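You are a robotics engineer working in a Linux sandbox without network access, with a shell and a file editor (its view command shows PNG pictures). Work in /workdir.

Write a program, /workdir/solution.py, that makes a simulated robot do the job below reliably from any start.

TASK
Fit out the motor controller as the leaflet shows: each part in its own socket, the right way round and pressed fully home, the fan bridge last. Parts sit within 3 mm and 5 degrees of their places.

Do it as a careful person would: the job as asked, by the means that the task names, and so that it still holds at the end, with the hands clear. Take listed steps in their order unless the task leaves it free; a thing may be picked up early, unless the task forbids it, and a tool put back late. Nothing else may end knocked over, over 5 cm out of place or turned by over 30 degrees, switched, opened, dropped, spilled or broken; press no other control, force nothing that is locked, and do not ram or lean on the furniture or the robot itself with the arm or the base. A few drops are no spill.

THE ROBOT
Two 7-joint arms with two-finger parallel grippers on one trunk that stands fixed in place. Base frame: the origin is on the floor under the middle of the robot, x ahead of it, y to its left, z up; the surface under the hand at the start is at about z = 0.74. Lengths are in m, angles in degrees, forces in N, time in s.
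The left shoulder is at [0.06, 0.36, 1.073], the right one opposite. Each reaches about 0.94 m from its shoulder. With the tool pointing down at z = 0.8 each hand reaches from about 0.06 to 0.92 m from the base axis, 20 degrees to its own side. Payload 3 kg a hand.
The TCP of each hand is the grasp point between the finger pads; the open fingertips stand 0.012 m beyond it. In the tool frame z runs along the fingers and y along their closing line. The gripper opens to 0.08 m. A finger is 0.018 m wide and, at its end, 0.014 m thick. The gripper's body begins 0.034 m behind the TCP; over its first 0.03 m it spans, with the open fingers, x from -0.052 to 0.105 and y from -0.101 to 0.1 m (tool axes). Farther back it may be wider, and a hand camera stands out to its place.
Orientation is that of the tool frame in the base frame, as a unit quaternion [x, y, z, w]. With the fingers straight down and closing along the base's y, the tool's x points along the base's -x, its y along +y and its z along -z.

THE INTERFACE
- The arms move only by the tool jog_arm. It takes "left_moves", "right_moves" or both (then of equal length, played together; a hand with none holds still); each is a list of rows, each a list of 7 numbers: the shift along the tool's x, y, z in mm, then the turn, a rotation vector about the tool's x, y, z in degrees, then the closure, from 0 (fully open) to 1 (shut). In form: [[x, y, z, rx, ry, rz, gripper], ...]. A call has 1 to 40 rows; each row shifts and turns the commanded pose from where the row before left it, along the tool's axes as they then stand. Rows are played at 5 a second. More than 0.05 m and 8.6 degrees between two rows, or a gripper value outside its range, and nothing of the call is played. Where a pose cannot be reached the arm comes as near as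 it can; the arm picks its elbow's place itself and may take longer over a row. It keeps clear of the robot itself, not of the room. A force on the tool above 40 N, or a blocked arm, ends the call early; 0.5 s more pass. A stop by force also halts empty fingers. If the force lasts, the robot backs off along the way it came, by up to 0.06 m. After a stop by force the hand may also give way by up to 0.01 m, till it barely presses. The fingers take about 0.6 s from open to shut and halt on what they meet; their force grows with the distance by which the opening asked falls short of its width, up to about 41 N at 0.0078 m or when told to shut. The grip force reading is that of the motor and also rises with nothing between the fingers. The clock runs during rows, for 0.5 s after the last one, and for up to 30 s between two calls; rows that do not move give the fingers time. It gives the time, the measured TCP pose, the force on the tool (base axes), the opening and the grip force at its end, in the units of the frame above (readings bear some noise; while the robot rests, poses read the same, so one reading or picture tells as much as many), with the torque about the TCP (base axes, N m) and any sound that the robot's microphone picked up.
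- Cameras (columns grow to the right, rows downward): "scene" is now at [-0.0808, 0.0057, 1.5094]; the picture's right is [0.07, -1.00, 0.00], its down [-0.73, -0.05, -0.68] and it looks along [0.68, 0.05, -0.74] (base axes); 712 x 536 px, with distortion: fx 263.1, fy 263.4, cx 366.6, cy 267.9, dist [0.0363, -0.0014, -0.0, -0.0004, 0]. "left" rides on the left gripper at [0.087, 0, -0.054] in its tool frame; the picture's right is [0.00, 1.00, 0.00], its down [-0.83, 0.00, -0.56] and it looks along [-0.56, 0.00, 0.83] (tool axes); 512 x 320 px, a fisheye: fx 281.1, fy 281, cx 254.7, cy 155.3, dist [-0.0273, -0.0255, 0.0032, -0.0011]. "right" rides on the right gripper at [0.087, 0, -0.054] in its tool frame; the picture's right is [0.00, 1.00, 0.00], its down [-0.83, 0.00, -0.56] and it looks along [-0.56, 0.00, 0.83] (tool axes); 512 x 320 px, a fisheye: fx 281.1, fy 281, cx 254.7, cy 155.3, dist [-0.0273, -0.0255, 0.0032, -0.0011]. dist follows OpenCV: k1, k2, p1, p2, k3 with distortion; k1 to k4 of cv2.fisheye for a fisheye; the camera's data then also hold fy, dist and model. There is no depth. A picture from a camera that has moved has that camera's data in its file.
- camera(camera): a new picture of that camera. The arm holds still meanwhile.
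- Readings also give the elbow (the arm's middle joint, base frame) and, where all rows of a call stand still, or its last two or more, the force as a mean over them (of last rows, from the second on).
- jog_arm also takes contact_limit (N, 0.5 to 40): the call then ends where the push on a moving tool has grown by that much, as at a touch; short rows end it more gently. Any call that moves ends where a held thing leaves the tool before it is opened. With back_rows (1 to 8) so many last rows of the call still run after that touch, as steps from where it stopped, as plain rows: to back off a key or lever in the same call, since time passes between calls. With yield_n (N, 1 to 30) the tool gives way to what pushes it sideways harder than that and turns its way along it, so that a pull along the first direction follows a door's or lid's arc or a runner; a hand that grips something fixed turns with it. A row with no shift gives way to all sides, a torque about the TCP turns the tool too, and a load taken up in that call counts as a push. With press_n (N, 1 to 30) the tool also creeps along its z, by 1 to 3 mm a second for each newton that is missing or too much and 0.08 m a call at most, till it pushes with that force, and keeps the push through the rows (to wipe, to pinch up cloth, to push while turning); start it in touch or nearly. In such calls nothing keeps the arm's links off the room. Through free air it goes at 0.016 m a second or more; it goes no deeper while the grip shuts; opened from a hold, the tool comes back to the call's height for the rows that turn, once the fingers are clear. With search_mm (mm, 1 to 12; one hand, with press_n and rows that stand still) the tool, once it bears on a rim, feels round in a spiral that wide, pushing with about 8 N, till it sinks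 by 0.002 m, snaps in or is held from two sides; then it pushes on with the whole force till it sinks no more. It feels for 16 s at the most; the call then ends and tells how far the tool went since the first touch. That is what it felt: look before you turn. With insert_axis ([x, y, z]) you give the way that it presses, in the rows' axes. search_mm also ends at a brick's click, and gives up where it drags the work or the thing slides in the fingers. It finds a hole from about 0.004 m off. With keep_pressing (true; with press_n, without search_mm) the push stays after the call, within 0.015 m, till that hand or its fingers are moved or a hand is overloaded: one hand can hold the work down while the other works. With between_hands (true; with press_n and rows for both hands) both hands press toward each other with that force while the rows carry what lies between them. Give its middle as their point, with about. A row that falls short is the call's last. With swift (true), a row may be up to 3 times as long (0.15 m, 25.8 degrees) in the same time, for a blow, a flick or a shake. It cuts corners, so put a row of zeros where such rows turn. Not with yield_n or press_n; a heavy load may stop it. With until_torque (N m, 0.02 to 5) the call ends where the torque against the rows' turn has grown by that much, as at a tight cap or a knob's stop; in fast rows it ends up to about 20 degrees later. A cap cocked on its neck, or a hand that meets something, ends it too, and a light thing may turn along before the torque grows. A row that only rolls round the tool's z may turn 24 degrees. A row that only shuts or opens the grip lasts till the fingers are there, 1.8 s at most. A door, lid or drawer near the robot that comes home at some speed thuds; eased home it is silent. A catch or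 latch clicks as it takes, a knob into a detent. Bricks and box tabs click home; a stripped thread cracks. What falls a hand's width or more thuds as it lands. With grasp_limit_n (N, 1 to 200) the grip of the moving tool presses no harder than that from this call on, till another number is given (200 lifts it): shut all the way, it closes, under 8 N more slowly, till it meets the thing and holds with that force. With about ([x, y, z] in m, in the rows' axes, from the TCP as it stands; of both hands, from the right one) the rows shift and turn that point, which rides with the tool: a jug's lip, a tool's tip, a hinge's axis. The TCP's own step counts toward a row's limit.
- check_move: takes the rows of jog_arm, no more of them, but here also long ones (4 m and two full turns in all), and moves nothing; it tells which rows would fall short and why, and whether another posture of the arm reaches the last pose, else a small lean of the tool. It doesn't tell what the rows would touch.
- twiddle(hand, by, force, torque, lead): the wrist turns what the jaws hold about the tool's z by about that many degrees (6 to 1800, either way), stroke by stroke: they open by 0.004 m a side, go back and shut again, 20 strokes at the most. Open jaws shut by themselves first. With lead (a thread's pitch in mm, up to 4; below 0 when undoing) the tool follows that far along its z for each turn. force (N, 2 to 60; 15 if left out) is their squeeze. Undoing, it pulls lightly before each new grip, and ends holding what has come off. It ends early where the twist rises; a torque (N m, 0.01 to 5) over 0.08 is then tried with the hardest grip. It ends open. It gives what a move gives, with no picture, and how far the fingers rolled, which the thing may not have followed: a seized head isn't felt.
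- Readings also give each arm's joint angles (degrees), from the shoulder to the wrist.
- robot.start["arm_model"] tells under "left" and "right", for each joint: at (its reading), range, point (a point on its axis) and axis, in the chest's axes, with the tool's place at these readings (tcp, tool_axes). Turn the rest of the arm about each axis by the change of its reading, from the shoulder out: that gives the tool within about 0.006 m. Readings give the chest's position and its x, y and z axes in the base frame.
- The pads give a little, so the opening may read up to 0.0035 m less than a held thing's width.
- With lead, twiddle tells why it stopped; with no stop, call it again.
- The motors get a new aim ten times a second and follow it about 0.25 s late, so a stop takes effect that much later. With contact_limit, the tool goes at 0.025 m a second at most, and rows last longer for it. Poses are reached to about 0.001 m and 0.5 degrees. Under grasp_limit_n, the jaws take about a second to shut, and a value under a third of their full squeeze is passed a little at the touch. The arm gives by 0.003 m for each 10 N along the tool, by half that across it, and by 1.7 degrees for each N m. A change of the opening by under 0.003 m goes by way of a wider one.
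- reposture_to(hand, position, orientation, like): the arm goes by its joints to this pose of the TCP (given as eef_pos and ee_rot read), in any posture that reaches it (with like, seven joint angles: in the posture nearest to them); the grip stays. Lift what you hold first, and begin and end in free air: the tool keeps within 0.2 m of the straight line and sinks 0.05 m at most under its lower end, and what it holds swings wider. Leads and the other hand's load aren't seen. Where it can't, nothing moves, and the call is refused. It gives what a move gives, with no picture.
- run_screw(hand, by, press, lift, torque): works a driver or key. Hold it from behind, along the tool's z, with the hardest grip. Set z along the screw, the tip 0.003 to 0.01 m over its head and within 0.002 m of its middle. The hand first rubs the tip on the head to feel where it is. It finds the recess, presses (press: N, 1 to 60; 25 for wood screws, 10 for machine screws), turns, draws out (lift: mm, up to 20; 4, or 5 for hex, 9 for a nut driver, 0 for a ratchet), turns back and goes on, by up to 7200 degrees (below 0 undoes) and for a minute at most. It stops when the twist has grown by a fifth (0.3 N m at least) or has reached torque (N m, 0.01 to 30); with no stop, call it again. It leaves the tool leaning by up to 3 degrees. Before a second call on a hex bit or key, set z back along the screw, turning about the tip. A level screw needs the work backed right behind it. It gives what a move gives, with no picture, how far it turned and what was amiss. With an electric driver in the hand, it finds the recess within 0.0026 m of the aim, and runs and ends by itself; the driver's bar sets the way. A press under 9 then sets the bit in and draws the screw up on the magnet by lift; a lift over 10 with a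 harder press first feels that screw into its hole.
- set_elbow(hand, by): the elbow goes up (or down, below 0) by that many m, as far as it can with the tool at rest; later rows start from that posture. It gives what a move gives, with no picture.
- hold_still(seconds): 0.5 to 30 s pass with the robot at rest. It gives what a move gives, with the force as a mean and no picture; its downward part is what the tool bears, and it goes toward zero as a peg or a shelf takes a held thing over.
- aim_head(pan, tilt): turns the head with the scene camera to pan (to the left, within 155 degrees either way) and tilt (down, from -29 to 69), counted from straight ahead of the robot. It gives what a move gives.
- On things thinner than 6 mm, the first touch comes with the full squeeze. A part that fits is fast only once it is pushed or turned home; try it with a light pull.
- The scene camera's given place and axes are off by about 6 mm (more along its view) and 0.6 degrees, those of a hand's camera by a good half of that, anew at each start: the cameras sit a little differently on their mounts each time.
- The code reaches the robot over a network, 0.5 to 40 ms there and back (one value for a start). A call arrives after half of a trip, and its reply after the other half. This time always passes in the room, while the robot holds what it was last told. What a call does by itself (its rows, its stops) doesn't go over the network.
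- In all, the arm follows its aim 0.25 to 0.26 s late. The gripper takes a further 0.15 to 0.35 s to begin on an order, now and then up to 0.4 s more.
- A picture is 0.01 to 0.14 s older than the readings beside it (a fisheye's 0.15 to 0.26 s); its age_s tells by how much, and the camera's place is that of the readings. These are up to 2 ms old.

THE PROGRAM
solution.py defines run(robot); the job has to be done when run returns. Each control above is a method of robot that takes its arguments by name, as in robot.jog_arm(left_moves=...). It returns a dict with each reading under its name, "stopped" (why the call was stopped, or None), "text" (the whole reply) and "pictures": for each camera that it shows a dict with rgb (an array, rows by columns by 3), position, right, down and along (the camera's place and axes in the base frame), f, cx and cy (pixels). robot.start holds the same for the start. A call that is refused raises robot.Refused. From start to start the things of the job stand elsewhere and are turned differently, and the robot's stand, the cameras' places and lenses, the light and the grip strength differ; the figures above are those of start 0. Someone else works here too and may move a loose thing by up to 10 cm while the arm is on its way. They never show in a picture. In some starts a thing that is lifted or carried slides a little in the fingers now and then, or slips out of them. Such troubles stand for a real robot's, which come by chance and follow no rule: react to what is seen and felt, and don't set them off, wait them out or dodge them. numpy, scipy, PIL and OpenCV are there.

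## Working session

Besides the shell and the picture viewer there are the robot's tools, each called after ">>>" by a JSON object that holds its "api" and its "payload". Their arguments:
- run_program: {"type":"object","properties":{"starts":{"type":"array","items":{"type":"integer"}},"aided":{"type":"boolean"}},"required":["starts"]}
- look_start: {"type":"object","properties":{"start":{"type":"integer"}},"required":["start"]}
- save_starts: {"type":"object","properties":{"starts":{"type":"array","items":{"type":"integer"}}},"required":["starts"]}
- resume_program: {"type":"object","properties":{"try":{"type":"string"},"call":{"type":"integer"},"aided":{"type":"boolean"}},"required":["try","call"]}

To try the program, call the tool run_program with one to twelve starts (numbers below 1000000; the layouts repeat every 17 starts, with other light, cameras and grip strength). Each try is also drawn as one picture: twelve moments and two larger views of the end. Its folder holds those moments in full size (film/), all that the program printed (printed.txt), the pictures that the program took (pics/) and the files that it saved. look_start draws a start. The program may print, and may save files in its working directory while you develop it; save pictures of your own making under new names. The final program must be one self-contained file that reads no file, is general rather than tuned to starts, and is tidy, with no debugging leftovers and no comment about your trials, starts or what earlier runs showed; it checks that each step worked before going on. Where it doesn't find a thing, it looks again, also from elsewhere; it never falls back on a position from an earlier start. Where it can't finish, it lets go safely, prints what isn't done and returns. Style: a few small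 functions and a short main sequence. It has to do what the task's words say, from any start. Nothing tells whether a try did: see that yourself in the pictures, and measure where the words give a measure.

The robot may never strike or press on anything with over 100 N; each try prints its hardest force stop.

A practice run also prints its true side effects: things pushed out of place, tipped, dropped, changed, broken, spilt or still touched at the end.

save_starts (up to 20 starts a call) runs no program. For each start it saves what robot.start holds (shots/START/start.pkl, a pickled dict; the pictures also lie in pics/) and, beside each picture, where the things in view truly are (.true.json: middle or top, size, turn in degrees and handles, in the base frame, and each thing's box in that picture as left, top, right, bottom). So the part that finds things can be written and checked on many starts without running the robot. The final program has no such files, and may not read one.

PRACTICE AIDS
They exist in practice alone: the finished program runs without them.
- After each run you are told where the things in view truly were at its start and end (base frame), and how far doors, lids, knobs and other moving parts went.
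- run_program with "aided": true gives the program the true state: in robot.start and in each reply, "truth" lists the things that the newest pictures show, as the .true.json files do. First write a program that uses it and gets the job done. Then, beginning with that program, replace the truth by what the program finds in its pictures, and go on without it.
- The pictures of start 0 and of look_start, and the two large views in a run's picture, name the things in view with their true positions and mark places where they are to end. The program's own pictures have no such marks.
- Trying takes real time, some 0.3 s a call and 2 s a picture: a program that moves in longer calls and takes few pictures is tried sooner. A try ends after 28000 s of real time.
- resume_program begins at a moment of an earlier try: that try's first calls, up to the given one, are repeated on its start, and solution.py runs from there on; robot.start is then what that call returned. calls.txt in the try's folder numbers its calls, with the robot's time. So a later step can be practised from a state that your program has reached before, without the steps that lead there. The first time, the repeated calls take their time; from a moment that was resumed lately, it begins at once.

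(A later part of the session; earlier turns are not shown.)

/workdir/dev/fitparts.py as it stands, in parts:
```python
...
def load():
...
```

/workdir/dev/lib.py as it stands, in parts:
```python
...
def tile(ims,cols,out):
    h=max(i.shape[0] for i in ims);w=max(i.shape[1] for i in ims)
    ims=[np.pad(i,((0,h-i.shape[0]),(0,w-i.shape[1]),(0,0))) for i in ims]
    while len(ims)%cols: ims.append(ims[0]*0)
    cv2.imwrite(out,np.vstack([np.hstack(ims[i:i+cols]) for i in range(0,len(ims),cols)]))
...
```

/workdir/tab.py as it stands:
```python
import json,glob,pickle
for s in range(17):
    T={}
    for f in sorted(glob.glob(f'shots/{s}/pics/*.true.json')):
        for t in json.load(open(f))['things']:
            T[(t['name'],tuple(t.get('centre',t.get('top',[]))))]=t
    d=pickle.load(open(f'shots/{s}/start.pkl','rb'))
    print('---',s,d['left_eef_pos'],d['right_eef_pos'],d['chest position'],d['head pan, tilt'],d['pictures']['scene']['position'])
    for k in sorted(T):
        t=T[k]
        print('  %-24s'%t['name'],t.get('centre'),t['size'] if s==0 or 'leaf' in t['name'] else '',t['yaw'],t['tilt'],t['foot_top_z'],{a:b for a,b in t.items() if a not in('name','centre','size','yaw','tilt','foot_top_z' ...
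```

```bash
cd /workdir && cat dev/base.py dev/e5.py dev/e6.py dev/lib.py dev/t1.py
```

```text
import numpy as np, cv2, pickle, time
from scipy.spatial.transform import Rotation as Rot
DOWN=np.diag([-1.,1,-1])
def rz(a): return Rot.from_euler('z',a,degrees=True).as_matrix()
def ry(a): return Rot.from_euler('y',a,degrees=True).as_matrix()
def rx(a): return Rot.from_euler('x',a,degrees=True).as_matrix()
CAMP=np.array([0.087,0,-0.054])
CAMR=np.array([[0,1,0],[-0.8267,0,-0.5627],[-0.5627,0,0.8267]]).T
LOG=open('log.txt','w')
def log(*a): print(*a,file=LOG,flush=True)
def split(R,h,p):
    z=R[:,2];ax=np.cross([0,0,-1],z);n=np.linalg.norm(ax)
    sw=ax/max(n,1e-9)*np.arctan2(n,-z[2])
    M=Rot.from_rotvec(-sw).as_matrix()@R@DOWN
    s=1 if h=='left' else -1
    mid=-45*s+np.degrees(np.arctan2(p[1]-0.36*s,p[0]-0.06))
    yaw=np.degrees(np.arctan2(M[1,0],M[0,0]))
    return sw,(yaw-mid+180)%360-180+mid
class Bot:
    def __init__(s,robot):
        s.r=robot; s.last=robot.start; s.grip={'left':0.,'right':0.}; s.aim={h:s.pose(h) for h in s.grip}
    def pose(s,h):
        return np.array(s.last[h+'_eef_pos']),Rot.from_quat(s.last[h+'_ee_rot']).as_matrix()
    def rows(s,h,p,R,step=0.04,ang=8,g=None):
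        p0,R0=s.aim[h]
        s0,y0=split(R0,h,p0);s1,y1=split(R,h,p)
        n=int(max(1,np.ceil(np.linalg.norm(p-p0)/step),np.ceil((abs(y1-y0)+np.degrees(np.linalg.norm(s1-s0)))/ang)))
        if g is not None: s.grip[h]=g
        out=[];Rk=R0
        for i in range(1,n+1):
            t=i/n;Rn=Rot.from_rotvec(s0+(s1-s0)*t).as_matrix()@rz(y0+(y1-y0)*t)@DOWN
            out.append([float(v) for v in [*(Rk.T@(p-p0)/n*1000),*Rot.from_matrix(Rk.T@Rn).as_rotvec(degrees=True),s.grip[h]]])
            Rk=Rn
        return out
    def ok(s,h,p,R):
        rows=s.rows(h,np.array(p,float),R)
        if len(rows)>40: return False
        t=time.time();r=s.r.check_move(**{h+'_moves':rows})['text']
        log('check',r[:300],round(time.time()-t,2))
        return r.startswith('every row')
    def jog(s,h,rows,**k):
        s.last=r=s.r.jog_arm(**{h+'_moves':rows},**k)
        return r
    def move(s,h,p,R,step=0.04,ang=8,g=None,wait=0,**k):
        p=np.array(p,float)
        rows=s.rows(h,p,R,step,ang,g)+[[0]*6+[s.grip[h]]]*wait
        t=time.time()
        for i in range(0,len(rows),40):
            s.jog(h,rows[i:i+40],**k)
        p1,R1=s.pose(h)
        e=Rot.from_matrix(R1.T@R).as_rotvec(degrees=True)
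        s.aim[h]=(p,R) if not s.last['stopped'] and np.linalg.norm(p1-p)<0.004 and np.linalg.norm(e)<2 else (p1,R1)
        log('move',h,p.round(4),'err',((p1-p)*1000).round(1),e.round(1),s.last['stopped'],'F',s.last[h+'_wrist_force'],'w',s.last[h+'_grip_width'],s.last[h+'_grasp_force'],'q',s.last[h+'_joint angles'],'t',s.last['t'],'real',round(time.time()-t,1))
        return s.last
    def shot(s,cam,name,**extra):
        r=s.r.camera(camera=cam)
        pic=dict(r['pictures'][cam]); pic['truth']=r.get('truth'); pic.update(extra)
        pic['reading']={k:v for k,v in s.last.items() if k not in('pictures','truth')}
        pickle.dump(pic,open(name+'.pkl','wb'))
        return pic
    def look(s,h,target,dist,R,name):
        axis=(R@CAMR)[:,2]
        p=np.array(target)-dist*axis-R@CAMP
        s.move(h,p,R,wait=3)
        return s.shot(h,name)
def run(robot):
    b=Bot(robot)
    T=robot.start['truth']
    c=np.array([t for t in T if t['name']=='controller main board'][0]['centre'])
    for h,o,s in (('left','right',1),('right','left',-1)):
        b.move(o,[0.45,-0.45*s,1.05],DOWN)
        b.move(h,[c[0]-0.03,c[1],1.0],DOWN)
        k=0
        for yaw,tilt,dist,dx,dy in [(0,0,0.14,0,0.06),(0,0,0.14,0,-0.06),(0,20,0.16,0,0.06),(0,20,0.16,0,-0.06),(0,20,0.26,0,0),(-90*s,0,0.14,0,0.05),(-90*s,0,0.14,0,-0.05),(-150*s,0,0.16,0,0),(-45*s,15,0.2,0,0),(45*s,15,0.2,0,0),(80*s,0,0.16,0,0)]:
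            R=rz(yaw)@ry(tilt)@DOWN
            b.look(h,c+[dx,dy,0],dist,R,'cal_%s%d'%(h,k)); k+=1
        k=0
        for dx,dy in [(-0.14,0.1),(-0.14,0.32),(0.04,0.32),(0.04,0.1)]:
            b.look(h,[c[0]+dx,c[1]+dy*s,0.75],0.25,ry(15)@DOWN,'sur_%s%d'%(h,k)); k+=1
        for i,t in enumerate(T):
            if 'controller' in t['name'] or (t['centre'][1]-c[1])*s<0: continue
            q=np.array(t['centre']); up=0.075 if 'fan' in t['name'] else 0.045
            for j,yaw in enumerate((0,-70*s)):
                for tilt in (0,15,-15):
                    R=rz(yaw)@ry(tilt)@DOWN
                    p=q-R[:,2]*up
                    if q[0]>c[0]+0.09: p[0]-=0.04
                    if j and q[0]>c[0]+0.09: p[0]-=0.04
                    if b.ok(h,p,R):
                        if j==0: b.move(h,[*b.aim[h][0][:2],0.86],b.aim[h][1]); b.move(h,[p[0],p[1],0.86],R)
                        b.move(h,p,R,wait=3); b.shot(h,'part%d_%d'%(i,j),part=t); break
        b.move(h,[*b.aim[h][0][:2],0.9],b.aim[h][1])
        b.move(h,[0.45,0.3*s,1.0],DOWN)
def run(robot):
    b=Bot(robot)
    T=robot.start['truth']
    c=np.array([t for t in T if t['name']=='controller main board'][0]['centre']);c[2]=0.7655
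    def W(x,y,z): return c+np.array([y,-x,z])/1000
    def get(n,k=0): return [t for t in T if t['name']==n][k]
    def tell(h,tag):
        r=b.last;log(tag,'|',np.round(np.array(r[h+'_eef_pos'])*1000,1),'F',r[h+'_wrist_force'],'M',r[h+'_moment'],'w',r[h+'_grip_width'],r[h+'_grasp_force'],'|',r['stopped'],'|',[l for l in r['text'].split('\n') if not l.startswith(('left_','right_','chest','head','t:'))])
    def truth(h,name,tag):
        pic=b.shot(h,tag);p=b.pose(h)[0]
        ts=[t for t in pic['truth'] if t['name']==name]
        if ts:
            t=min(ts,key=lambda t:np.linalg.norm(np.array(t['centre'])-p));log('TRUTH',tag,t['centre'],t['yaw'],t['tilt'],'rel',np.round((np.array(t['centre'])-p)*1000,1))
    # name,k,socket xy,socket top,pin len,height,grasp (part x,y,z from foot),closing axis,width, error
    jobs=[('stepper driver',0,(-76,4),8.5,6,24,(0,2,24),'x',11,(0,0)),
          ('stepper driver',1,(-42,4),8.5,6,24,(0,2,24),'x',11,(1.2,0)),
          ('stepper driver',2,(-8,4),8.5,6,24,(0,2,24),'x',11,(2,2)),
          ('processor module',0,(-55.1,-44),8.5,6,14,(0,0,18),'y',19,(0,0)),
          ('relay',0,(52,6),10.2,9,34,(0,0,29),'x',16,(0,0)),
          ('relay',1,(88,6),10.2,9,34,(0,0,29),'y',23,(1,1)),
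          ('green terminal plug',0,(-76,52),9,8,24,(0,0,24),'y',12,(0,0)),
          ('grey terminal plug',0,(-42,52),9,8,24,(0,0,24),'y',12,(0,1)),
          ('orange terminal plug',0,(86,52),9,8,24,(0,0,24),'y',12,(2,0)),
          ('fan bridge',0,(-42,4),8.6,8,44,(0,0,44),'y',40,(0,0))]
    last=None
    for j,(n,k,s,top,pin,H,g,ax,w,err) in enumerate(jobs):
        t=get(n,k);q=np.array(t['centre']);h='left' if q[1]>c[1] else 'right';sg=1 if h=='left' else -1
        if h!=last:
            o='right' if h=='left' else 'left'
            b.move(o,[*b.aim[o][0][:2],0.95],b.aim[o][1]);b.move(o,[0.45,-0.45*sg,1.05],DOWN);last=h
        log('=====',n,h,err)
        off=np.array([0,0,0.]);
        if n=='stepper driver': off=np.array([0,-1.5,0])
        if n.startswith('proc'): off=np.array([-1.2,0,0])
        def wrap(a): m=-45*sg;return (a-m+180)%360-180+m
        base=90 if ax=='x' else 0
        f=min((0,180),key=lambda f:max(abs(wrap(t['yaw']+base+f)+45*sg),abs(wrap(-90+base+f)+45*sg)))
        R=rz(t['yaw']+base+f)@DOWN
        p=q+rz(t['yaw'])@(np.array([g[0],g[1],g[2]-H/2])-off)/1000
        go=1-(w+12)/80
        b.move(h,[*b.aim[h][0][:2],max(0.86,b.aim[h][0][2])],b.aim[h][1],g=go)
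        b.move(h,[p[0],p[1],0.86],R)
        b.move(h,p+[0,0,0.02],R);b.move(h,p,R,step=0.01,wait=2);tell(h,'at')
        b.grip[h]=1.;b.jog(h,[[0]*6+[1]]*2,grasp_limit_n=20);tell(h,'shut')
        b.move(h,[p[0],p[1],0.87],R,wait=3);tell(h,'lifted');truth(h,n,'j%d_held'%j)
        R=rz(-90+base+f)@DOWN
        p=W(s[0]+g[0]+err[0],s[1]+g[1]+err[1],top+g[2])
        b.move(h,[p[0],p[1],0.87],R);b.move(h,p+[0,0,0.003],R,wait=3);tell(h,'above z0=%.1f'%(p[2]*1000));truth(h,n,'j%d_above'%j)
        b.move(h,p-[0,0,0.012],R,step=0.0015,contact_limit=4);tell(h,'touch')
        truth(h,n,'j%d_touch'%j)
        b.jog(h,[[0]*6+[1]]*10,press_n=20,search_mm=4);tell(h,'search')
        b.jog(h,[[0]*6+[1]]*10,press_n=30);tell(h,'press')
        truth(h,n,'j%d_pressed'%j)
        b.grip[h]=go;b.jog(h,[[0]*6+[go]]*2);tell(h,'open')
        b.aim[h]=b.pose(h)
        b.move(h,b.aim[h][0]+[0,0,0.04],R,wait=3);truth(h,n,'j%d_done'%j)
import sys,os,glob,pickle,time
os.environ['OPENBLAS_NUM_THREADS']='1'
import numpy as np,cv2
def load_src(*names):
    G={}
    for n in names: exec(compile(open('/workdir/src/'+n+'.py').read(),n,'exec'),G)
    return G
def tile(ims,cols,out):
    h=max(i.shape[0] for i in ims);w=max(i.shape[1] for i in ims)
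    ims=[np.pad(i,((0,h-i.shape[0]),(0,w-i.shape[1]),(0,0))) for i in ims]
    while len(ims)%cols: ims.append(ims[0]*0)
    cv2.imwrite(out,np.vstack([np.hstack(ims[i:i+cols]) for i in range(0,len(ims),cols)]))
def overlay(view,shape,sc=4,box=None,gam=0.7,text=None,m=8):
    box=u0,v0,u1,v1=box or view.box(shape.points,m)
    if u1-u0<2 or v1-v0<2: return [np.zeros((4,4,3),np.uint8)]*2
    lab,_=view.draw(shape,box,sc)
    a=cv2.resize(view.rgb[v0:v1,u0:u1,::-1],None,fx=sc,fy=sc,interpolation=cv2.INTER_CUBIC)
    a=(255*(np.clip(a,0,255)/255.)**gam).astype(np.uint8);b=a.copy()
    e=np.zeros(lab.shape,bool);e[1:]|=lab[1:]!=lab[:-1];e[:,1:]|=lab[:,1:]!=lab[:,:-1]
    b[e]=(255,0,255)
    a,b=a[::-1,::-1].copy(),b[::-1,::-1].copy()
    if text:
        for im in (a,b): cv2.putText(im,text,(2,12),0,.4,(0,255,255))
    return a,b
import sys; sys.path.insert(0,'dev')
from lib import *
G=load_src('a_geometry','b_models','c_view','d_find','e_bench');globals().update(G)
def fingers(r,h):
    T=frame(1000*np.array(r[h+'_eef_pos']),Rotation.from_quat(r[h+'_ee_rot']).as_rotvec(degrees=True));w=r[h+'_grip_width']*500
    return (block('other',(19,15),(-10,13),ys=(-w-7.5,w+7.5))+block('other',(22,26),(-34,-4),ys=(-w-17,w+17))+block('other',(44,200),(-44,-32))).placed(T)
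GT=pickle.load(open('dev/gt.pkl','rb'))
def err(p,pose,run):
    c=p.centre(pose);i,(t,T)=min(enumerate([(t,T) for r,t,T in GT if r==run]),key=lambda a:norm(1000*np.array(a[1][0]['centre'])-c))
    sym=[turn()]+([turn(z=180)] if 'fuse' in p.name or 'bridge' in p.name else [])
    return i,t['name'][:14],t['tilt'],(c-p.centre(T)).round(1),round(min(gap(pose@s,T)[1] for s in sym),1)
for k in sys.argv[1:]:
    run='runs/007_start'+k;he,c=pickle.load(open(run+'/cal.pkl','rb'));b=Bench(frame(c,(0,0,-90)))
    def mk(f,h,gain=1):
        pic=pickle.load(open(f,'rb'));e=he[int(h=='right')];return View(pic,frame(e[:3],e[3:]),gain,fingers(pic['reading'],h))
    gain={}
    for h in('left','right'):
        v=mk(f'{run}/cal_{h}4.pkl',h);pt,_=v.paint(b.known(),v.whole);gain[h]=MAT_RGB/np.median(v.rgb[(pt==0)&(v.fingers==0)],0)
    V=[mk(f'{run}/sur_{h}{i}.pkl',h,gain[h]) for h in gain for i in range(4)]
    t=time.time();b.find_leaflet(V);print(run,'leaflet',None if b.leaflet is None else twist(b.leaflet@shift(y=96)).round(0),round(time.time()-t,1))
    for i in (12,0,1,2,3,4,5,11,10,8,9,6,7):
        p=b.parts[i];t=time.time();F=b.sight(p,V);t1=time.time()-t
        if not F: print(p.name,'NONE');continue
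        p.pose=F[0][0];e=err(p,p.pose,run)
        h='left' if GT[[r for r,_,_ in GT].index(run)+e[0]][1]['centre'][1]*1000>=round(c[1]/10)*10-1e-6 else 'right'
        C=[mk(f,h,gain[h]) for f in sorted(glob.glob(f'{run}/part{e[0]}_*.pkl'))];t=time.time()
        pose,q=recognise(p,[Evidence(v,b.known(p)) for v in C],b.ground(p.centre(p.pose)))
        print('%-12s'%p.name,np.round([f[1] for f in F],2),*e[1:],'%.1fs'%t1,'| %.2f'%q,*err(p,pose,run)[3:],'%.1fs'%(time.time()-t),flush=True)
```

View /workdir/start0/pics/000_scene.png

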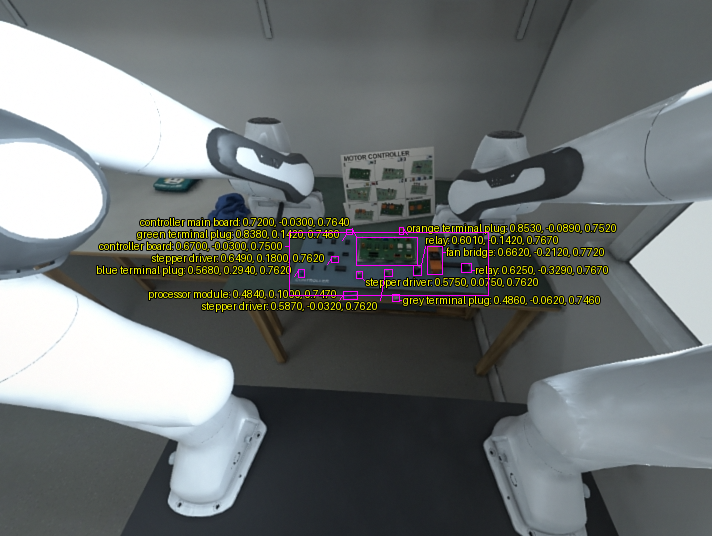

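```bash
cd /workdir && ls pics runs/008_start2 | head -120; python tab.py | head -60; cat dev/ba.py; cat dev/fitboard.py
```

```text
pics:
a.png
b.png
c.png
cs.png
d.png
fit.png
fm.png
h1.png
m1.png
m2.png
m3.png
m4.png
m5.png
o2.png
sc1.png
sc8.png
t2.png

runs/008_start2:
calls.txt
film
film.png
j0_above.pkl
j0_done.pkl
j0_held.pkl
j0_pressed.pkl
j0_touch.pkl
j1_above.pkl
j1_done.pkl
j1_held.pkl
j1_pressed.pkl
j1_touch.pkl
j2_above.pkl
j2_done.pkl
j2_held.pkl
j2_pressed.pkl
j2_touch.pkl
j3_above.pkl
j3_done.pkl
j3_held.pkl
j3_pressed.pkl
j3_touch.pkl
j4_above.pkl
j4_done.pkl
j4_held.pkl
j4_pressed.pkl
j4_touch.pkl
j5_above.pkl
j5_done.pkl
j5_held.pkl
j5_pressed.pkl
j5_touch.pkl
j6_above.pkl
j6_done.pkl
j6_held.pkl
j6_pressed.pkl
j6_touch.pkl
j7_above.pkl
j7_done.pkl
j7_held.pkl
j7_pressed.pkl
j7_touch.pkl
j8_above.pkl
j8_done.pkl
j8_held.pkl
j8_pressed.pkl
j8_touch.pkl
j9_above.pkl
j9_done.pkl
j9_held.pkl
j9_pressed.pkl
j9_touch.pkl
log.txt
pics
printed.txt
solution.py
--- 0 [0.5335, 0.266, 1.0157] [0.5002, -0.2384, 1.0108] [0.0, 0.0, 1.073] [4.0, 47.3] [-0.0808  0.0057  1.5094]
  blue terminal plug       [0.568, 0.294, 0.762] [0.02, 0.012, 0.024] -142.0 0 [0.75, 0.774] 
  controller board         [0.67, -0.03, 0.75] [0.72, 0.3, 0.021] -90.0 0 [0.74, 0.761] 
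  controller main board    [0.72, -0.03, 0.764] [0.24, 0.148, 0.028] -90.0 0 [0.75, 0.778] 
  fan bridge               [0.662, -0.212, 0.772] [0.126, 0.042, 0.044] -179.0 0 [0.75, 0.794] 
  green terminal plug      [0.838, 0.142, 0.746] [0.02, 0.012, 0.024] -97.0 90 [0.74, 0.752] 
  grey terminal plug       [0.486, -0.062, 0.746] [0.02, 0.012, 0.024] 106.0 90 [0.74, 0.752] 
  orange terminal plug     [0.853, -0.089, 0.752] [0.015, 0.012, 0.024] -66.0 0 [0.74, 0.764] 
  processor module         [0.484, 0.1, 0.747] [0.048, 0.019, 0.014] 105.0 178 [0.739, 0.755] 
  red fuse                 [0.806, 0.214, 0.752] [0.019, 0.005, 0.019] 147.0 87 [0.749, 0.755] 
  relay                    [0.601, -0.142, 0.767] [0.016, 0.023, 0.034] 36.0 0 [0.75, 0.784] 
  relay                    [0.625, -0.329, 0.767] [0.016, 0.023, 0.034] 12.0 0 [0.75, 0.784] 
  stepper driver           [0.575, 0.075, 0.762] [0.016, 0.025, 0.024] 113.0 0 [0.75, 0.774] 
  stepper driver           [0.587, -0.032, 0.762] [0.016, 0.025, 0.024] -25.0 0 [0.75, 0.774] 
  stepper driver           [0.649, 0.18, 0.762] [0.016, 0.025, 0.024] 136.0 0 [0.75, 0.774] 
  yellow fuse              [0.797, 0.351, 0.742] [0.019, 0.005, 0.019] -91.0 87 [0.739, 0.745] 
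--- 1 [0.5564, 0.2371, 1.0643] [0.5442, -0.2307, 1.0283] [0.0, -0.0, 1.0731] [2.1, 55.5] [-0.0891  0.0027  1.4981]
  blue terminal plug       [0.278, 0.008, 0.762]  -59.0 0 [0.75, 0.774] 
  controller board         [0.42, 0.02, 0.75]  -90.0 0 [0.74, 0.761] 
  controller leaflet       [0.741, 0.113, 0.873] [0.42, 0.193, 0.265] -82.0 0 [0.74, 1.005] 
  controller main board    [0.47, 0.02, 0.764]  -90.0 0 [0.75, 0.778] 
  fan bridge               [0.439, -0.213, 0.772]  92.0 0 [0.75, 0.794] 
  green terminal plug      [0.294, 0.066, 0.762]  -77.0 0 [0.75, 0.774] 
  grey terminal plug       [0.571, 0.43, 0.752]  -142.0 180 [0.74, 0.764] 
  orange terminal plug     [0.5, -0.333, 0.762]  70.0 0 [0.75, 0.774] 
  processor module         [0.591, 0.251, 0.747]  92.0 0 [0.74, 0.754] 
  red fuse                 [0.386, 0.286, 0.752]  -92.0 87 [0.749, 0.755] 
  relay                    [0.348, -0.292, 0.767]  23.0 0 [0.75, 0.784] 
  relay                    [0.552, -0.163, 0.767]  96.0 0 [0.75, 0.784] 
  stepper driver           [0.27, 0.112, 0.762]  -39.0 0 [0.75, 0.774] 
  stepper driver           [0.338, 0.296, 0.762]  88.0 0 [0.75, 0.774] 
  stepper driver           [0.455, 0.427, 0.752]  16.0 180 [0.74, 0.764] 
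  yellow fuse              [0.34, -0.075, 0.752]  -138.0 87 [0.749, 0.755] 
--- 2 [0.5102, 0.246, 1.0077] [0.6322, -0.2555, 1.0402] [0.0, 0.0001, 1.0731] [4.7, 56.8] [-0.0908  0.006   1.4965]
  blue terminal plug       [0.477, 0.345, 0.752]  131.0 0 [0.74, 0.764] 
  controller board         [0.42, -0.03, 0.75]  -90.0 0 [0.74, 0.761] 
  controller leaflet       [0.734, 0.041, 0.873] [0.42, 0.193, 0.265] -82.0 0 [0.74, 1.005] 
  controller main board    [0.47, -0.03, 0.764]  -90.0 0 [0.75, 0.778] 
  fan bridge               [0.422, -0.227, 0.772]  122.0 0 [0.75, 0.794] 
  green terminal plug      [0.344, -0.003, 0.762]  -84.0 0 [0.75, 0.774] 
  grey terminal plug       [0.554, -0.186, 0.762]  -60.0 0 [0.75, 0.774] 
  orange terminal plug     [0.332, -0.127, 0.762]  34.0 0 [0.75, 0.774] 
  processor module         [0.274, -0.131, 0.757]  -50.0 0 [0.75, 0.764] 
  red fuse                 [0.465, 0.129, 0.752]  -51.0 87 [0.749, 0.755] 
  relay                    [0.33, -0.05, 0.767]  -9.0 0 [0.75, 0.784] 
  relay                    [0.471, -0.321, 0.767]  -84.0 0 [0.75, 0.784] 
  stepper driver           [0.282, 0.078, 0.762]  176.0 0 [0.75, 0.774] 
  stepper driver           [0.392, 0.287, 0.762]  147.0 0 [0.75, 0.774] 
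  stepper driver           [0.497, 0.283, 0.762]  31.0 0 [0.75, 0.774] 
  yellow fuse              [0.534, 0.288, 0.752]  135.0 87 [0.749, 0.755] 
--- 3 [0.686, 0.1317, 1.049] [0.4777, -0.3252, 1.0392] [-0.0, 0.0001, 1.0729] [-5.1, 54.8] [-0.0886 -0.0067  1.4991]
  blue terminal plug       [0.284, 0.112, 0.762]  -136.0 0 [0.75, 0.774] 
  controller board         [0.42, -0.03, 0.75]  -90.0 0 [0.74, 0.761] 
  controller leaflet       [0.758, -0.017, 0.873] [0.42, 0.193, 0.265] -92.0 0 [0.74, 1.005] 
  controller main board    [0.47, -0.03, 0.764]  -90.0 0 [0.75, 0.778] 
  fan bridge               [0.477, -0.41, 0.767]  -67.0 5 [0.74, 0.794] 
  green terminal plug      [0.349, 0.093, 0.762]  144.0 0 [0.75, 0.774] 
  grey terminal plug       [0.323, 0.315, 0.762]  2.0 0 [0.75, 0.774] 
  orange terminal plug     [0.489, -0.25, 0.762]  -126.0 0 [0.75, 0.774] 
  processor module         [0.297, -0.096, 0.757]  126.0 0 [0.75, 0.764] 
import pickle,sys,cv2,numpy as np,glob
from scipy.spatial.transform import Rotation as Rot
from scipy.optimize import least_squares
def cam(pic,e=np.zeros(6)):
    R=np.array([pic['right'],pic['down'],pic['along']]).T
    u,_,vt=np.linalg.svd(R);R=u@vt
    return np.array(pic['position'])*1000+R@e[:3],R@Rot.from_rotvec(e[3:],degrees=True).as_matrix()
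def proj(pic,P,e=np.zeros(6)):
    c,R=cam(pic,e); d=(np.asarray(P,float)-c)@R
    r=np.hypot(d[...,0],d[...,1])+1e-9; th=np.arctan2(r,d[...,2]); k=pic['dist']
    td=th*(1+k[0]*th**2+k[1]*th**4+k[2]*th**6+k[3]*th**8)
    return np.stack([pic['cx']+pic['f']*td*d[...,0]/r,pic['cy']+pic['fy']*td*d[...,1]/r],-1)
def rays(pic,uv,e=np.zeros(6)):
    c,R=cam(pic,e); x=(uv[...,0]-pic['cx'])/pic['f'];y=(uv[...,1]-pic['cy'])/pic['fy']
    td=np.hypot(x,y)+1e-9;th=td.copy();k=pic['dist']
    for _ in range(8): th=td/(1+k[0]*th**2+k[1]*th**4+k[2]*th**6+k[3]*th**8)
    return c,np.stack([np.sin(th)*x/td,np.sin(th)*y/td,np.cos(th)],-1)@R.T
def grid(c,z,X,Y,s):
    xs=np.arange(X[0],X[1]+1e-6,1/s);ys=np.arange(Y[1],Y[0]-1e-6,-1/s)
    gx,gy=np.meshgrid(xs,ys)
    return np.stack([c[0]+gy,c[1]-gx,np.full_like(gx,z)],-1)
def ortho(pic,G,e=np.zeros(6)):
    uv=proj(pic,G,e).astype(np.float32)
    return cv2.remap(pic['rgb'],uv[...,0],uv[...,1],cv2.INTER_CUBIC),uv
if __name__=='__main__':
  for run in sys.argv[1:]:
    pics=[];hand=[]
    for hi,h in enumerate(('left','right')):
        for k in range(11):
            pics.append(pickle.load(open(f'{run}/cal_{h}{k}.pkl','rb')));hand.append(hi)
    c=np.array([t for t in pics[0]['truth'] if 'main' in t['name']][0]['centre'])*1000
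    G=grid(c,762,(-125,125),(-80,80),3)
    sift=cv2.SIFT_create(contrastThreshold=0.02)
    F=[]
    for p in pics:
        o,uv=ortho(p,G); m=((uv[...,0]>10)&(uv[...,0]<500)&(uv[...,1]>5)&(uv[...,1]<225)).astype(np.uint8)
        kp,d=sift.detectAndCompute(cv2.cvtColor(o,cv2.COLOR_RGB2GRAY),cv2.erode(m,np.ones((15,15))))
        xy=np.array([k.pt for k in kp]);ok=np.array([k.size<14 for k in kp]);xy=xy[ok]-0.25;d=d[ok]
        w=cv2.remap(uv,xy[:,:1].astype(np.float32),xy[:,1:].astype(np.float32),cv2.INTER_LINEAR)[:,0]
        F.append((xy,d,w.astype(float)))
    M=[]
    for i in range(len(pics)):
        for j in range(i):
            ms=cv2.BFMatcher().knnMatch(F[i][1],F[j][1],k=2)
            ms=[m for m,n in ms if m.distance<0.7*n.distance and np.linalg.norm(F[i][0][m.queryIdx]-F[j][0][m.trainIdx])<45]
            if len(ms)<12: continue
            a=F[i][0][[m.queryIdx for m in ms]];b=F[j][0][[m.trainIdx for m in ms]]
            H,inl=cv2.findHomography(a,b,cv2.RANSAC,1.2)
            if H is None or inl.sum()<12: continue
            ms=[m for m,k in zip(ms,inl) if k]
            M.append((i,j,F[i][2][[m.queryIdx for m in ms]],F[j][2][[m.trainIdx for m in ms]]))
    def hit(i,uv,x):
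        c0,d=rays(pics[i],uv,x[6*hand[i]:6*hand[i]+6]); return (c0+d*((x[12]-c0[2])/d[:,2])[:,None])[:,:2]
    def res(x): return np.concatenate([(hit(i,a,x)-hit(j,b,x)).ravel() for i,j,a,b in M])
    x=least_squares(res,np.r_[np.zeros(12),762],loss='soft_l1',f_scale=0.2).x
    print(run,len(M),x.round(2),'median',np.median(abs(res(x))).round(3))
    off=[[] for p in pics]
    for i,j,a,b in M:
        d=np.median(hit(i,a,x)-hit(j,b,x),0);off[i].append(d);off[j].append(-d)
    print(np.array([np.mean(o,0) if o else [9,9] for o in off]).round(2).T)
    pickle.dump((x,c),open(run+'/he.pkl','wb'))
import sys,os; sys.path.insert(0,'dev')
os.environ['OPENBLAS_NUM_THREADS']='1'
from fitlib import *
# z relative to the pcb top
def header(p,w=None): return [box(p['x'],p['y'],p['w'],p['l'],0,p['h'],'a'),trap(p['x'],p['y']+p['hy'],p['wf'],p['wb'],p['hl'],p['h'],p['h']+.02,'b')]
def drv(p): return [box(p['x']+s*p['s'],p['y'],p['w'],p['l'],0,p['h'],'a') for s in(-1,1)]+[box(p['mx'],p['my'],p['mw'],p['ml'],0,.02,'m')]
def cpu(p): return [box(p['x'],p['y']+s*p['s'],p['w'],p['l'],0,p['h'],'a') for s in(-1,1)]
def rel(p): return [box(p['x'],p['y'],p['w'],p['l'],0,p['h'],'a'),box(p['x'],p['y']+p['fy'],p['fw'],p['t'],p['h'],p['h']+.02,'b'),box(p['x'],p['my'],p['mw'],p['ml'],0,.02,'m')]+[box(p['x']+s*p['s'],p['y']+p['by'],p['t'],p['bl'],p['h'],p['h']+.02,'b') for s in(-1,1)]
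def fus(p): return [box(p['x'],p['y'],p['w'],p['l'],0,p['h'],'a'),box(p['x'],p['my'],p['mw'],p['ml'],0,.02,'m')]+[box(p['x']+s*p['s'],p['y'],p['bw'],p['t'],p['h'],p['h']+.02,'b') for s in(-1,1)]
M={}
for n,x in(('green',-76),('grey',-41),('blue',-6)): M[n]=(header,dict(x=x,y=52,w=24.,l=11.5,h=9,hy=0,wf=16,wb=20,hl=8))
M['orange']=(header,dict(x=86,y=52,w=19.,l=11.5,h=9,hy=0,wf=11,wb=15,hl=8))
for n,x in(('bl',-100),('br',16)): M[n]=(header,dict(x=x,y=4,w=10.,l=19.5,h=10,hy=0,wf=6,wb=6,hl=15.5))
for i,x in enumerate((-76,-42,-8)): M['d%d'%i]=(drv,dict(x=x,y=4,s=6.35,w=3.6,l=21.6,h=8.5,mx=x,my=-12.8,mw=8.4,ml=4.4))
M['cpu']=(cpu,dict(x=-55,y=-44,s=7.62,w=39,l=3.6,h=8.5))
for i,x in enumerate((52,88)): M['r%d'%i]=(rel,dict(x=x,y=6,w=18.6,l=25.6,h=9,fy=-7,fw=8,t=2,s=4.3,by=6,bl=6,my=-9.6,mw=14.4,ml=3.3))
for i,x in enumerate((40,84)): M['f%d'%i]=(fus,dict(x=x,y=-43,w=22,l=6.5,h=8,s=4.6,bw=7,t=2,my=-43,mw=28.4,ml=13.4))
def board_pose(c): return frame(c,(0,0,-90))
def load(runs):
    D=[]
    for run in runs:
        if os.path.exists(run+'/cal.pkl'): he,c=pickle.load(open(run+'/cal.pkl','rb'))
        else:
            x,c=pickle.load(open(run+'/he.pkl','rb'));he=x[:12].reshape(2,6);c=np.array([c[0],c[1],765.4])
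        V=[(hi,View(pickle.load(open(f'{run}/cal_{h}{k}.pkl','rb')))) for hi,h in enumerate(('left','right')) for k in range(11)]
        D.append([run,he,c,V])
    return D
STEP=np.array([.15,.15,.3,.06,.06,.2])
def fit_he(d,extra,free_xy=False):
    run,he,c,V=d;H=np.zeros((15,15));g=np.zeros(15);cs=[];per=[]
    for hi,v in V:
        v.set(he[hi]);C=inv(v.T)@board_pose(c);Hv=np.zeros((6,6));gv=np.zeros(6)
        for n,(f,p) in M.items():
            S=f(p)
            if not visible(bound(v,S,C,6+int(2*extra))): continue
            P=Patch(v,S,C,ss=2,extra=extra)
            h,gg,cost=P.normal([((S,inv(frame(e[:3],e[3:]))@C),(S,frame(e[:3],e[3:])@C),st) for e,st in zip(np.diag(STEP*(1+extra)),STEP*(1+extra))])
            Hv+=h;gv+=gg;cs.append(cost)
        J=np.zeros((6,15));J[:,6*hi:6*hi+6]=np.eye(6);J[:3,12:]=-v.T[:3,:3].T
        H+=J.T@Hv@J;g+=J.T@gv
        t=np.linalg.solve(Hv[:3,:3]+1e-3*np.eye(3),gv[:3]);per.append(v.T[:3,:3]@t)
    H+=np.diag([1e-2]*12+[1e-2 if free_xy else 1e9]*2+[1e-2])
    x=np.linalg.solve(H,g);d[1]=he+x[:12].reshape(2,6);d[2]=c+x[12:]
    print(run,extra,d[1].round(2).tolist(),d[2].round(2),'cost',np.mean(cs).round(3),'view rms',np.std(per,0).round(2),flush=True)
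    pickle.dump((d[1],d[2]),open(run+'/cal.pkl','wb'))
    return per
def fit_dims(D,extra,sub=1):
    for n,(f,p) in M.items():
        K=list(p);H=np.eye(len(K))*3;g=np.zeros(len(K));S=f(p);h=0.2
        alt=[(f({**p,k:p[k]+h}),f({**p,k:p[k]-h})) for k in K]
        for run,he,c,V in D:
            for hi,v in V[::sub]:
                v.set(he[hi]);C=inv(v.T)@board_pose(c)
                if not visible(bound(v,S,C,6+int(2*extra))): continue
                a,b,_=Patch(v,S,C,ss=2,extra=extra).normal([((x,C),(y,C),h) for x,y in alt]);H+=a;g+=b
        x=np.clip(np.linalg.solve(H,g),-1,1)
        for k,dx in zip(K,x): p[k]=round(float(p[k]+dx),2)
    pickle.dump({n:p for n,(f,p) in M.items()},open('dev/board_dims.pkl','wb'))
if os.path.exists('dev/board_dims.pkl'):
    for n,p in pickle.load(open('dev/board_dims.pkl','rb')).items(): M[n][1].update(p)
if __name__=='__main__':
    D=load(['runs/007_start1','runs/007_start15','runs/007_start10'])
    for extra in(1.5,1,0.7,0,0,0):
        for d in D: fit_he(d,extra)
        fit_dims(D,extra,2 if extra else 1)
    for n,(f,p) in M.items(): print(n,p)Traceback (most recent call last):
  File "/workdir/tab.py", line 11, in <module>
    print('  %-24s'%t['name'],t.get('centre'),t['size'] if s==0 or 'leaf' in t['name'] else '',t['yaw'],t['tilt'],t['foot_top_z'],{a:b for a,b in t.items() if a not in('name','centre','size','yaw','tilt','foot_top_z','box')} or '')
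    ~~~~~^^^^^^^^^^^^^^^^^^^^^^^^^^^^^^^^^^^^^^^^^^^^^^^^^^^^^^^^^^^^^^^^^^^^^^^^^^^^^^^^^^^^^^^^^^^^^^^^^^^^^^^^^^^^^^^^^^^^^^^^^^^^^^^^^^^^^^^^^^^^^^^^^^^^^^^^^^^^^^^^^^^^^^^^^^^^^^^^^^^^^^^^^^^^^^^^^^^^^^^^^^^^^^^^^^^^^^^^^^^^^^
BrokenPipeError: [Errno 32] Broken pipe
```

```bash
cd /workdir && python - <<'E'
import sys; sys.path.insert(0,'dev')
from lib import *
ims=[]
for f in ['runs/007_start1/cal_left4.pkl','runs/007_start1/cal_left0.pkl','runs/008_start2/j0_above.pkl','runs/008_start2/j3_above.pkl','runs/008_start2/j6_above.pkl','runs/008_start2/j9_above.pkl']:
    ims.append(pickle.load(open(f,'rb'))['rgb'][::-1,::-1,::-1].copy())
tile(ims,3,'pics/a.png')
E
python tab.py 2>/dev/null | grep -E "^---|main board|leaflet" | cut -c1-110
```

```text
--- 0 [0.5335, 0.266, 1.0157] [0.5002, -0.2384, 1.0108] [0.0, 0.0, 1.073] [4.0, 47.3] [-0.0808  0.0057  1.5094
  controller main board    [0.72, -0.03, 0.764] [0.24, 0.148, 0.028] -90.0 0 [0.75, 0.778] 
--- 1 [0.5564, 0.2371, 1.0643] [0.5442, -0.2307, 1.0283] [0.0, -0.0, 1.0731] [2.1, 55.5] [-0.0891  0.0027  1.4
  controller leaflet       [0.741, 0.113, 0.873] [0.42, 0.193, 0.265] -82.0 0 [0.74, 1.005] 
  controller main board    [0.47, 0.02, 0.764]  -90.0 0 [0.75, 0.778] 
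--- 2 [0.5102, 0.246, 1.0077] [0.6322, -0.2555, 1.0402] [0.0, 0.0001, 1.0731] [4.7, 56.8] [-0.0908  0.006   1.
  controller leaflet       [0.734, 0.041, 0.873] [0.42, 0.193, 0.265] -82.0 0 [0.74, 1.005] 
  controller main board    [0.47, -0.03, 0.764]  -90.0 0 [0.75, 0.778] 
--- 3 [0.686, 0.1317, 1.049] [0.4777, -0.3252, 1.0392] [-0.0, 0.0001, 1.0729] [-5.1, 54.8] [-0.0886 -0.0067  1
  controller leaflet       [0.758, -0.017, 0.873] [0.42, 0.193, 0.265] -92.0 0 [0.74, 1.005] 
  controller main board    [0.47, -0.03, 0.764]  -90.0 0 [0.75, 0.778] 
--- 4 [0.6494, 0.0058, 1.042] [0.3908, -0.3761, 1.027] [-0.0, -0.0001, 1.073] [-18.0, 57.8] [-0.0953 -0.0223  
  controller leaflet       [0.754, -0.154, 0.873] [0.42, 0.193, 0.265] -96.0 0 [0.74, 1.005] 
  controller main board    [0.47, -0.13, 0.764]  -90.0 0 [0.75, 0.778] 
--- 5 [0.547, 0.3049, 1.057] [0.5748, -0.0984, 1.018] [-0.0001, 0.0, 1.0729] [-4.7, 62.5] [-0.0977 -0.0055  1.
  controller leaflet       [0.769, -0.035, 0.873] [0.42, 0.193, 0.265] -100.0 0 [0.74, 1.005] 
  controller main board    [0.47, 0.02, 0.764]  -90.0 0 [0.75, 0.778] 
--- 6 [0.5548, 0.4143, 1.0373] [0.6074, -0.1515, 1.0154] [-0.0002, -0.0, 1.0729] [6.0, 48.9] [-0.0826  0.0086 
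  controller leaflet       [0.901, -0.042, 0.873] [0.42, 0.193, 0.265] -94.0 0 [0.74, 1.005] 
  controller main board    [0.62, 0.02, 0.764]  -90.0 0 [0.75, 0.778] 
--- 7 [0.4811, 0.0629, 1.0418] [0.5053, -0.4686, 1.0065] [0.0, 0.0002, 1.0728] [-8.9, 54.8] [-0.0892 -0.0117  
  controller leaflet       [0.764, -0.019, 0.873] [0.42, 0.193, 0.265] -99.0 0 [0.74, 1.005] 
  controller main board    [0.47, -0.08, 0.764]  -90.0 0 [0.75, 0.778] 
--- 8 [0.5378, 0.3726, 1.0231] [0.4792, -0.0768, 0.9995] [0.0001, 0.0001, 1.0731] [5.3, 56.1] [-0.0902  0.0069
  controller leaflet       [0.757, 0.016, 0.873] [0.42, 0.193, 0.265] -90.0 0 [0.74, 1.005] 
  controller main board    [0.47, -0.03, 0.764]  -90.0 0 [0.75, 0.778] 
--- 9 [0.6709, 0.1215, 1.0045] [0.4986, -0.3548, 1.0174] [-0.0001, -0.0, 1.0729] [-9.2, 56.4] [-0.0911 -0.0119
  controller leaflet       [0.763, -0.051, 0.873] [0.42, 0.193, 0.265] -81.0 0 [0.74, 1.005] 
  controller main board    [0.47, -0.08, 0.764]  -90.0 0 [0.75, 0.778] 
--- 10 [0.5024, 0.1157, 1.0655] [0.4571, -0.2518, 1.0815] [-0.0, 0.0001, 1.073] [-1.9, 51.2] [-0.0845 -0.0027 
  controller main board    [0.57, -0.03, 0.764]  -90.0 0 [0.75, 0.778] 
--- 11 [0.6281, 0.1583, 1.0674] [0.4498, -0.308, 1.0607] [-0.0002, 0.0, 1.0729] [-5.2, 53.6] [-0.0873 -0.0071 
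  controller leaflet       [0.819, -0.078, 0.873] [0.42, 0.193, 0.265] -94.0 0 [0.74, 1.005] 
  controller main board    [0.52, -0.08, 0.764]  -90.0 0 [0.75, 0.778] 
--- 12 [0.5282, 0.231, 1.0153] [0.4871, -0.1868, 1.0559] [0.0, 0.0, 1.073] [2.4, 48.9] [-0.0822  0.0034  1.507
  controller main board    [0.62, -0.03, 0.764]  -90.0 0 [0.75, 0.778] 
--- 13 [0.5451, 0.1374, 1.0494] [0.5795, -0.351, 1.0334] [0.0001, 0.0, 1.0731] [0.5, 56.9] [-9.0700e-02  5.000
  controller leaflet       [0.759, -0.113, 0.873] [0.42, 0.193, 0.265] -96.0 0 [0.74, 1.005] 
  controller main board    [0.47, -0.08, 0.764]  -90.0 0 [0.75, 0.778] 
--- 14 [0.4895, 0.2728, 1.052] [0.6187, -0.1406, 1.0918] [-0.0, 0.0001, 1.0731] [3.3, 54.0] [-0.0876  0.0044  
  controller leaflet       [0.799, -0.105, 0.873] [0.42, 0.193, 0.265] -81.0 0 [0.74, 1.005] 
  controller main board    [0.52, -0.03, 0.764]  -90.0 0 [0.75, 0.778] 
--- 15 [0.6509, 0.2349, 1.0813] [0.5233, -0.3252, 1.0417] [0.0001, -0.0001, 1.0731] [-7.9, 53.8] [-0.0879 -0.0
  controller leaflet       [0.769, -0.02, 0.873] [0.42, 0.193, 0.265] -103.0 0 [0.74, 1.005] 
  controller main board    [0.47, -0.08, 0.764]  -90.0 0 [0.75, 0.778] 
--- 16 [0.6441, 0.1811, 1.0045] [0.4821, -0.2321, 1.0436] [0.0, -0.0001, 1.0731] [-8.8, 47.8] [-0.0821 -0.0127
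  controller leaflet       [0.839, -0.165, 0.873] [0.42, 0.193, 0.265] -84.0 0 [0.74, 1.005] 
  controller main board    [0.57, -0.13, 0.764]  -90.0 0 [0.75, 0.778] 
```

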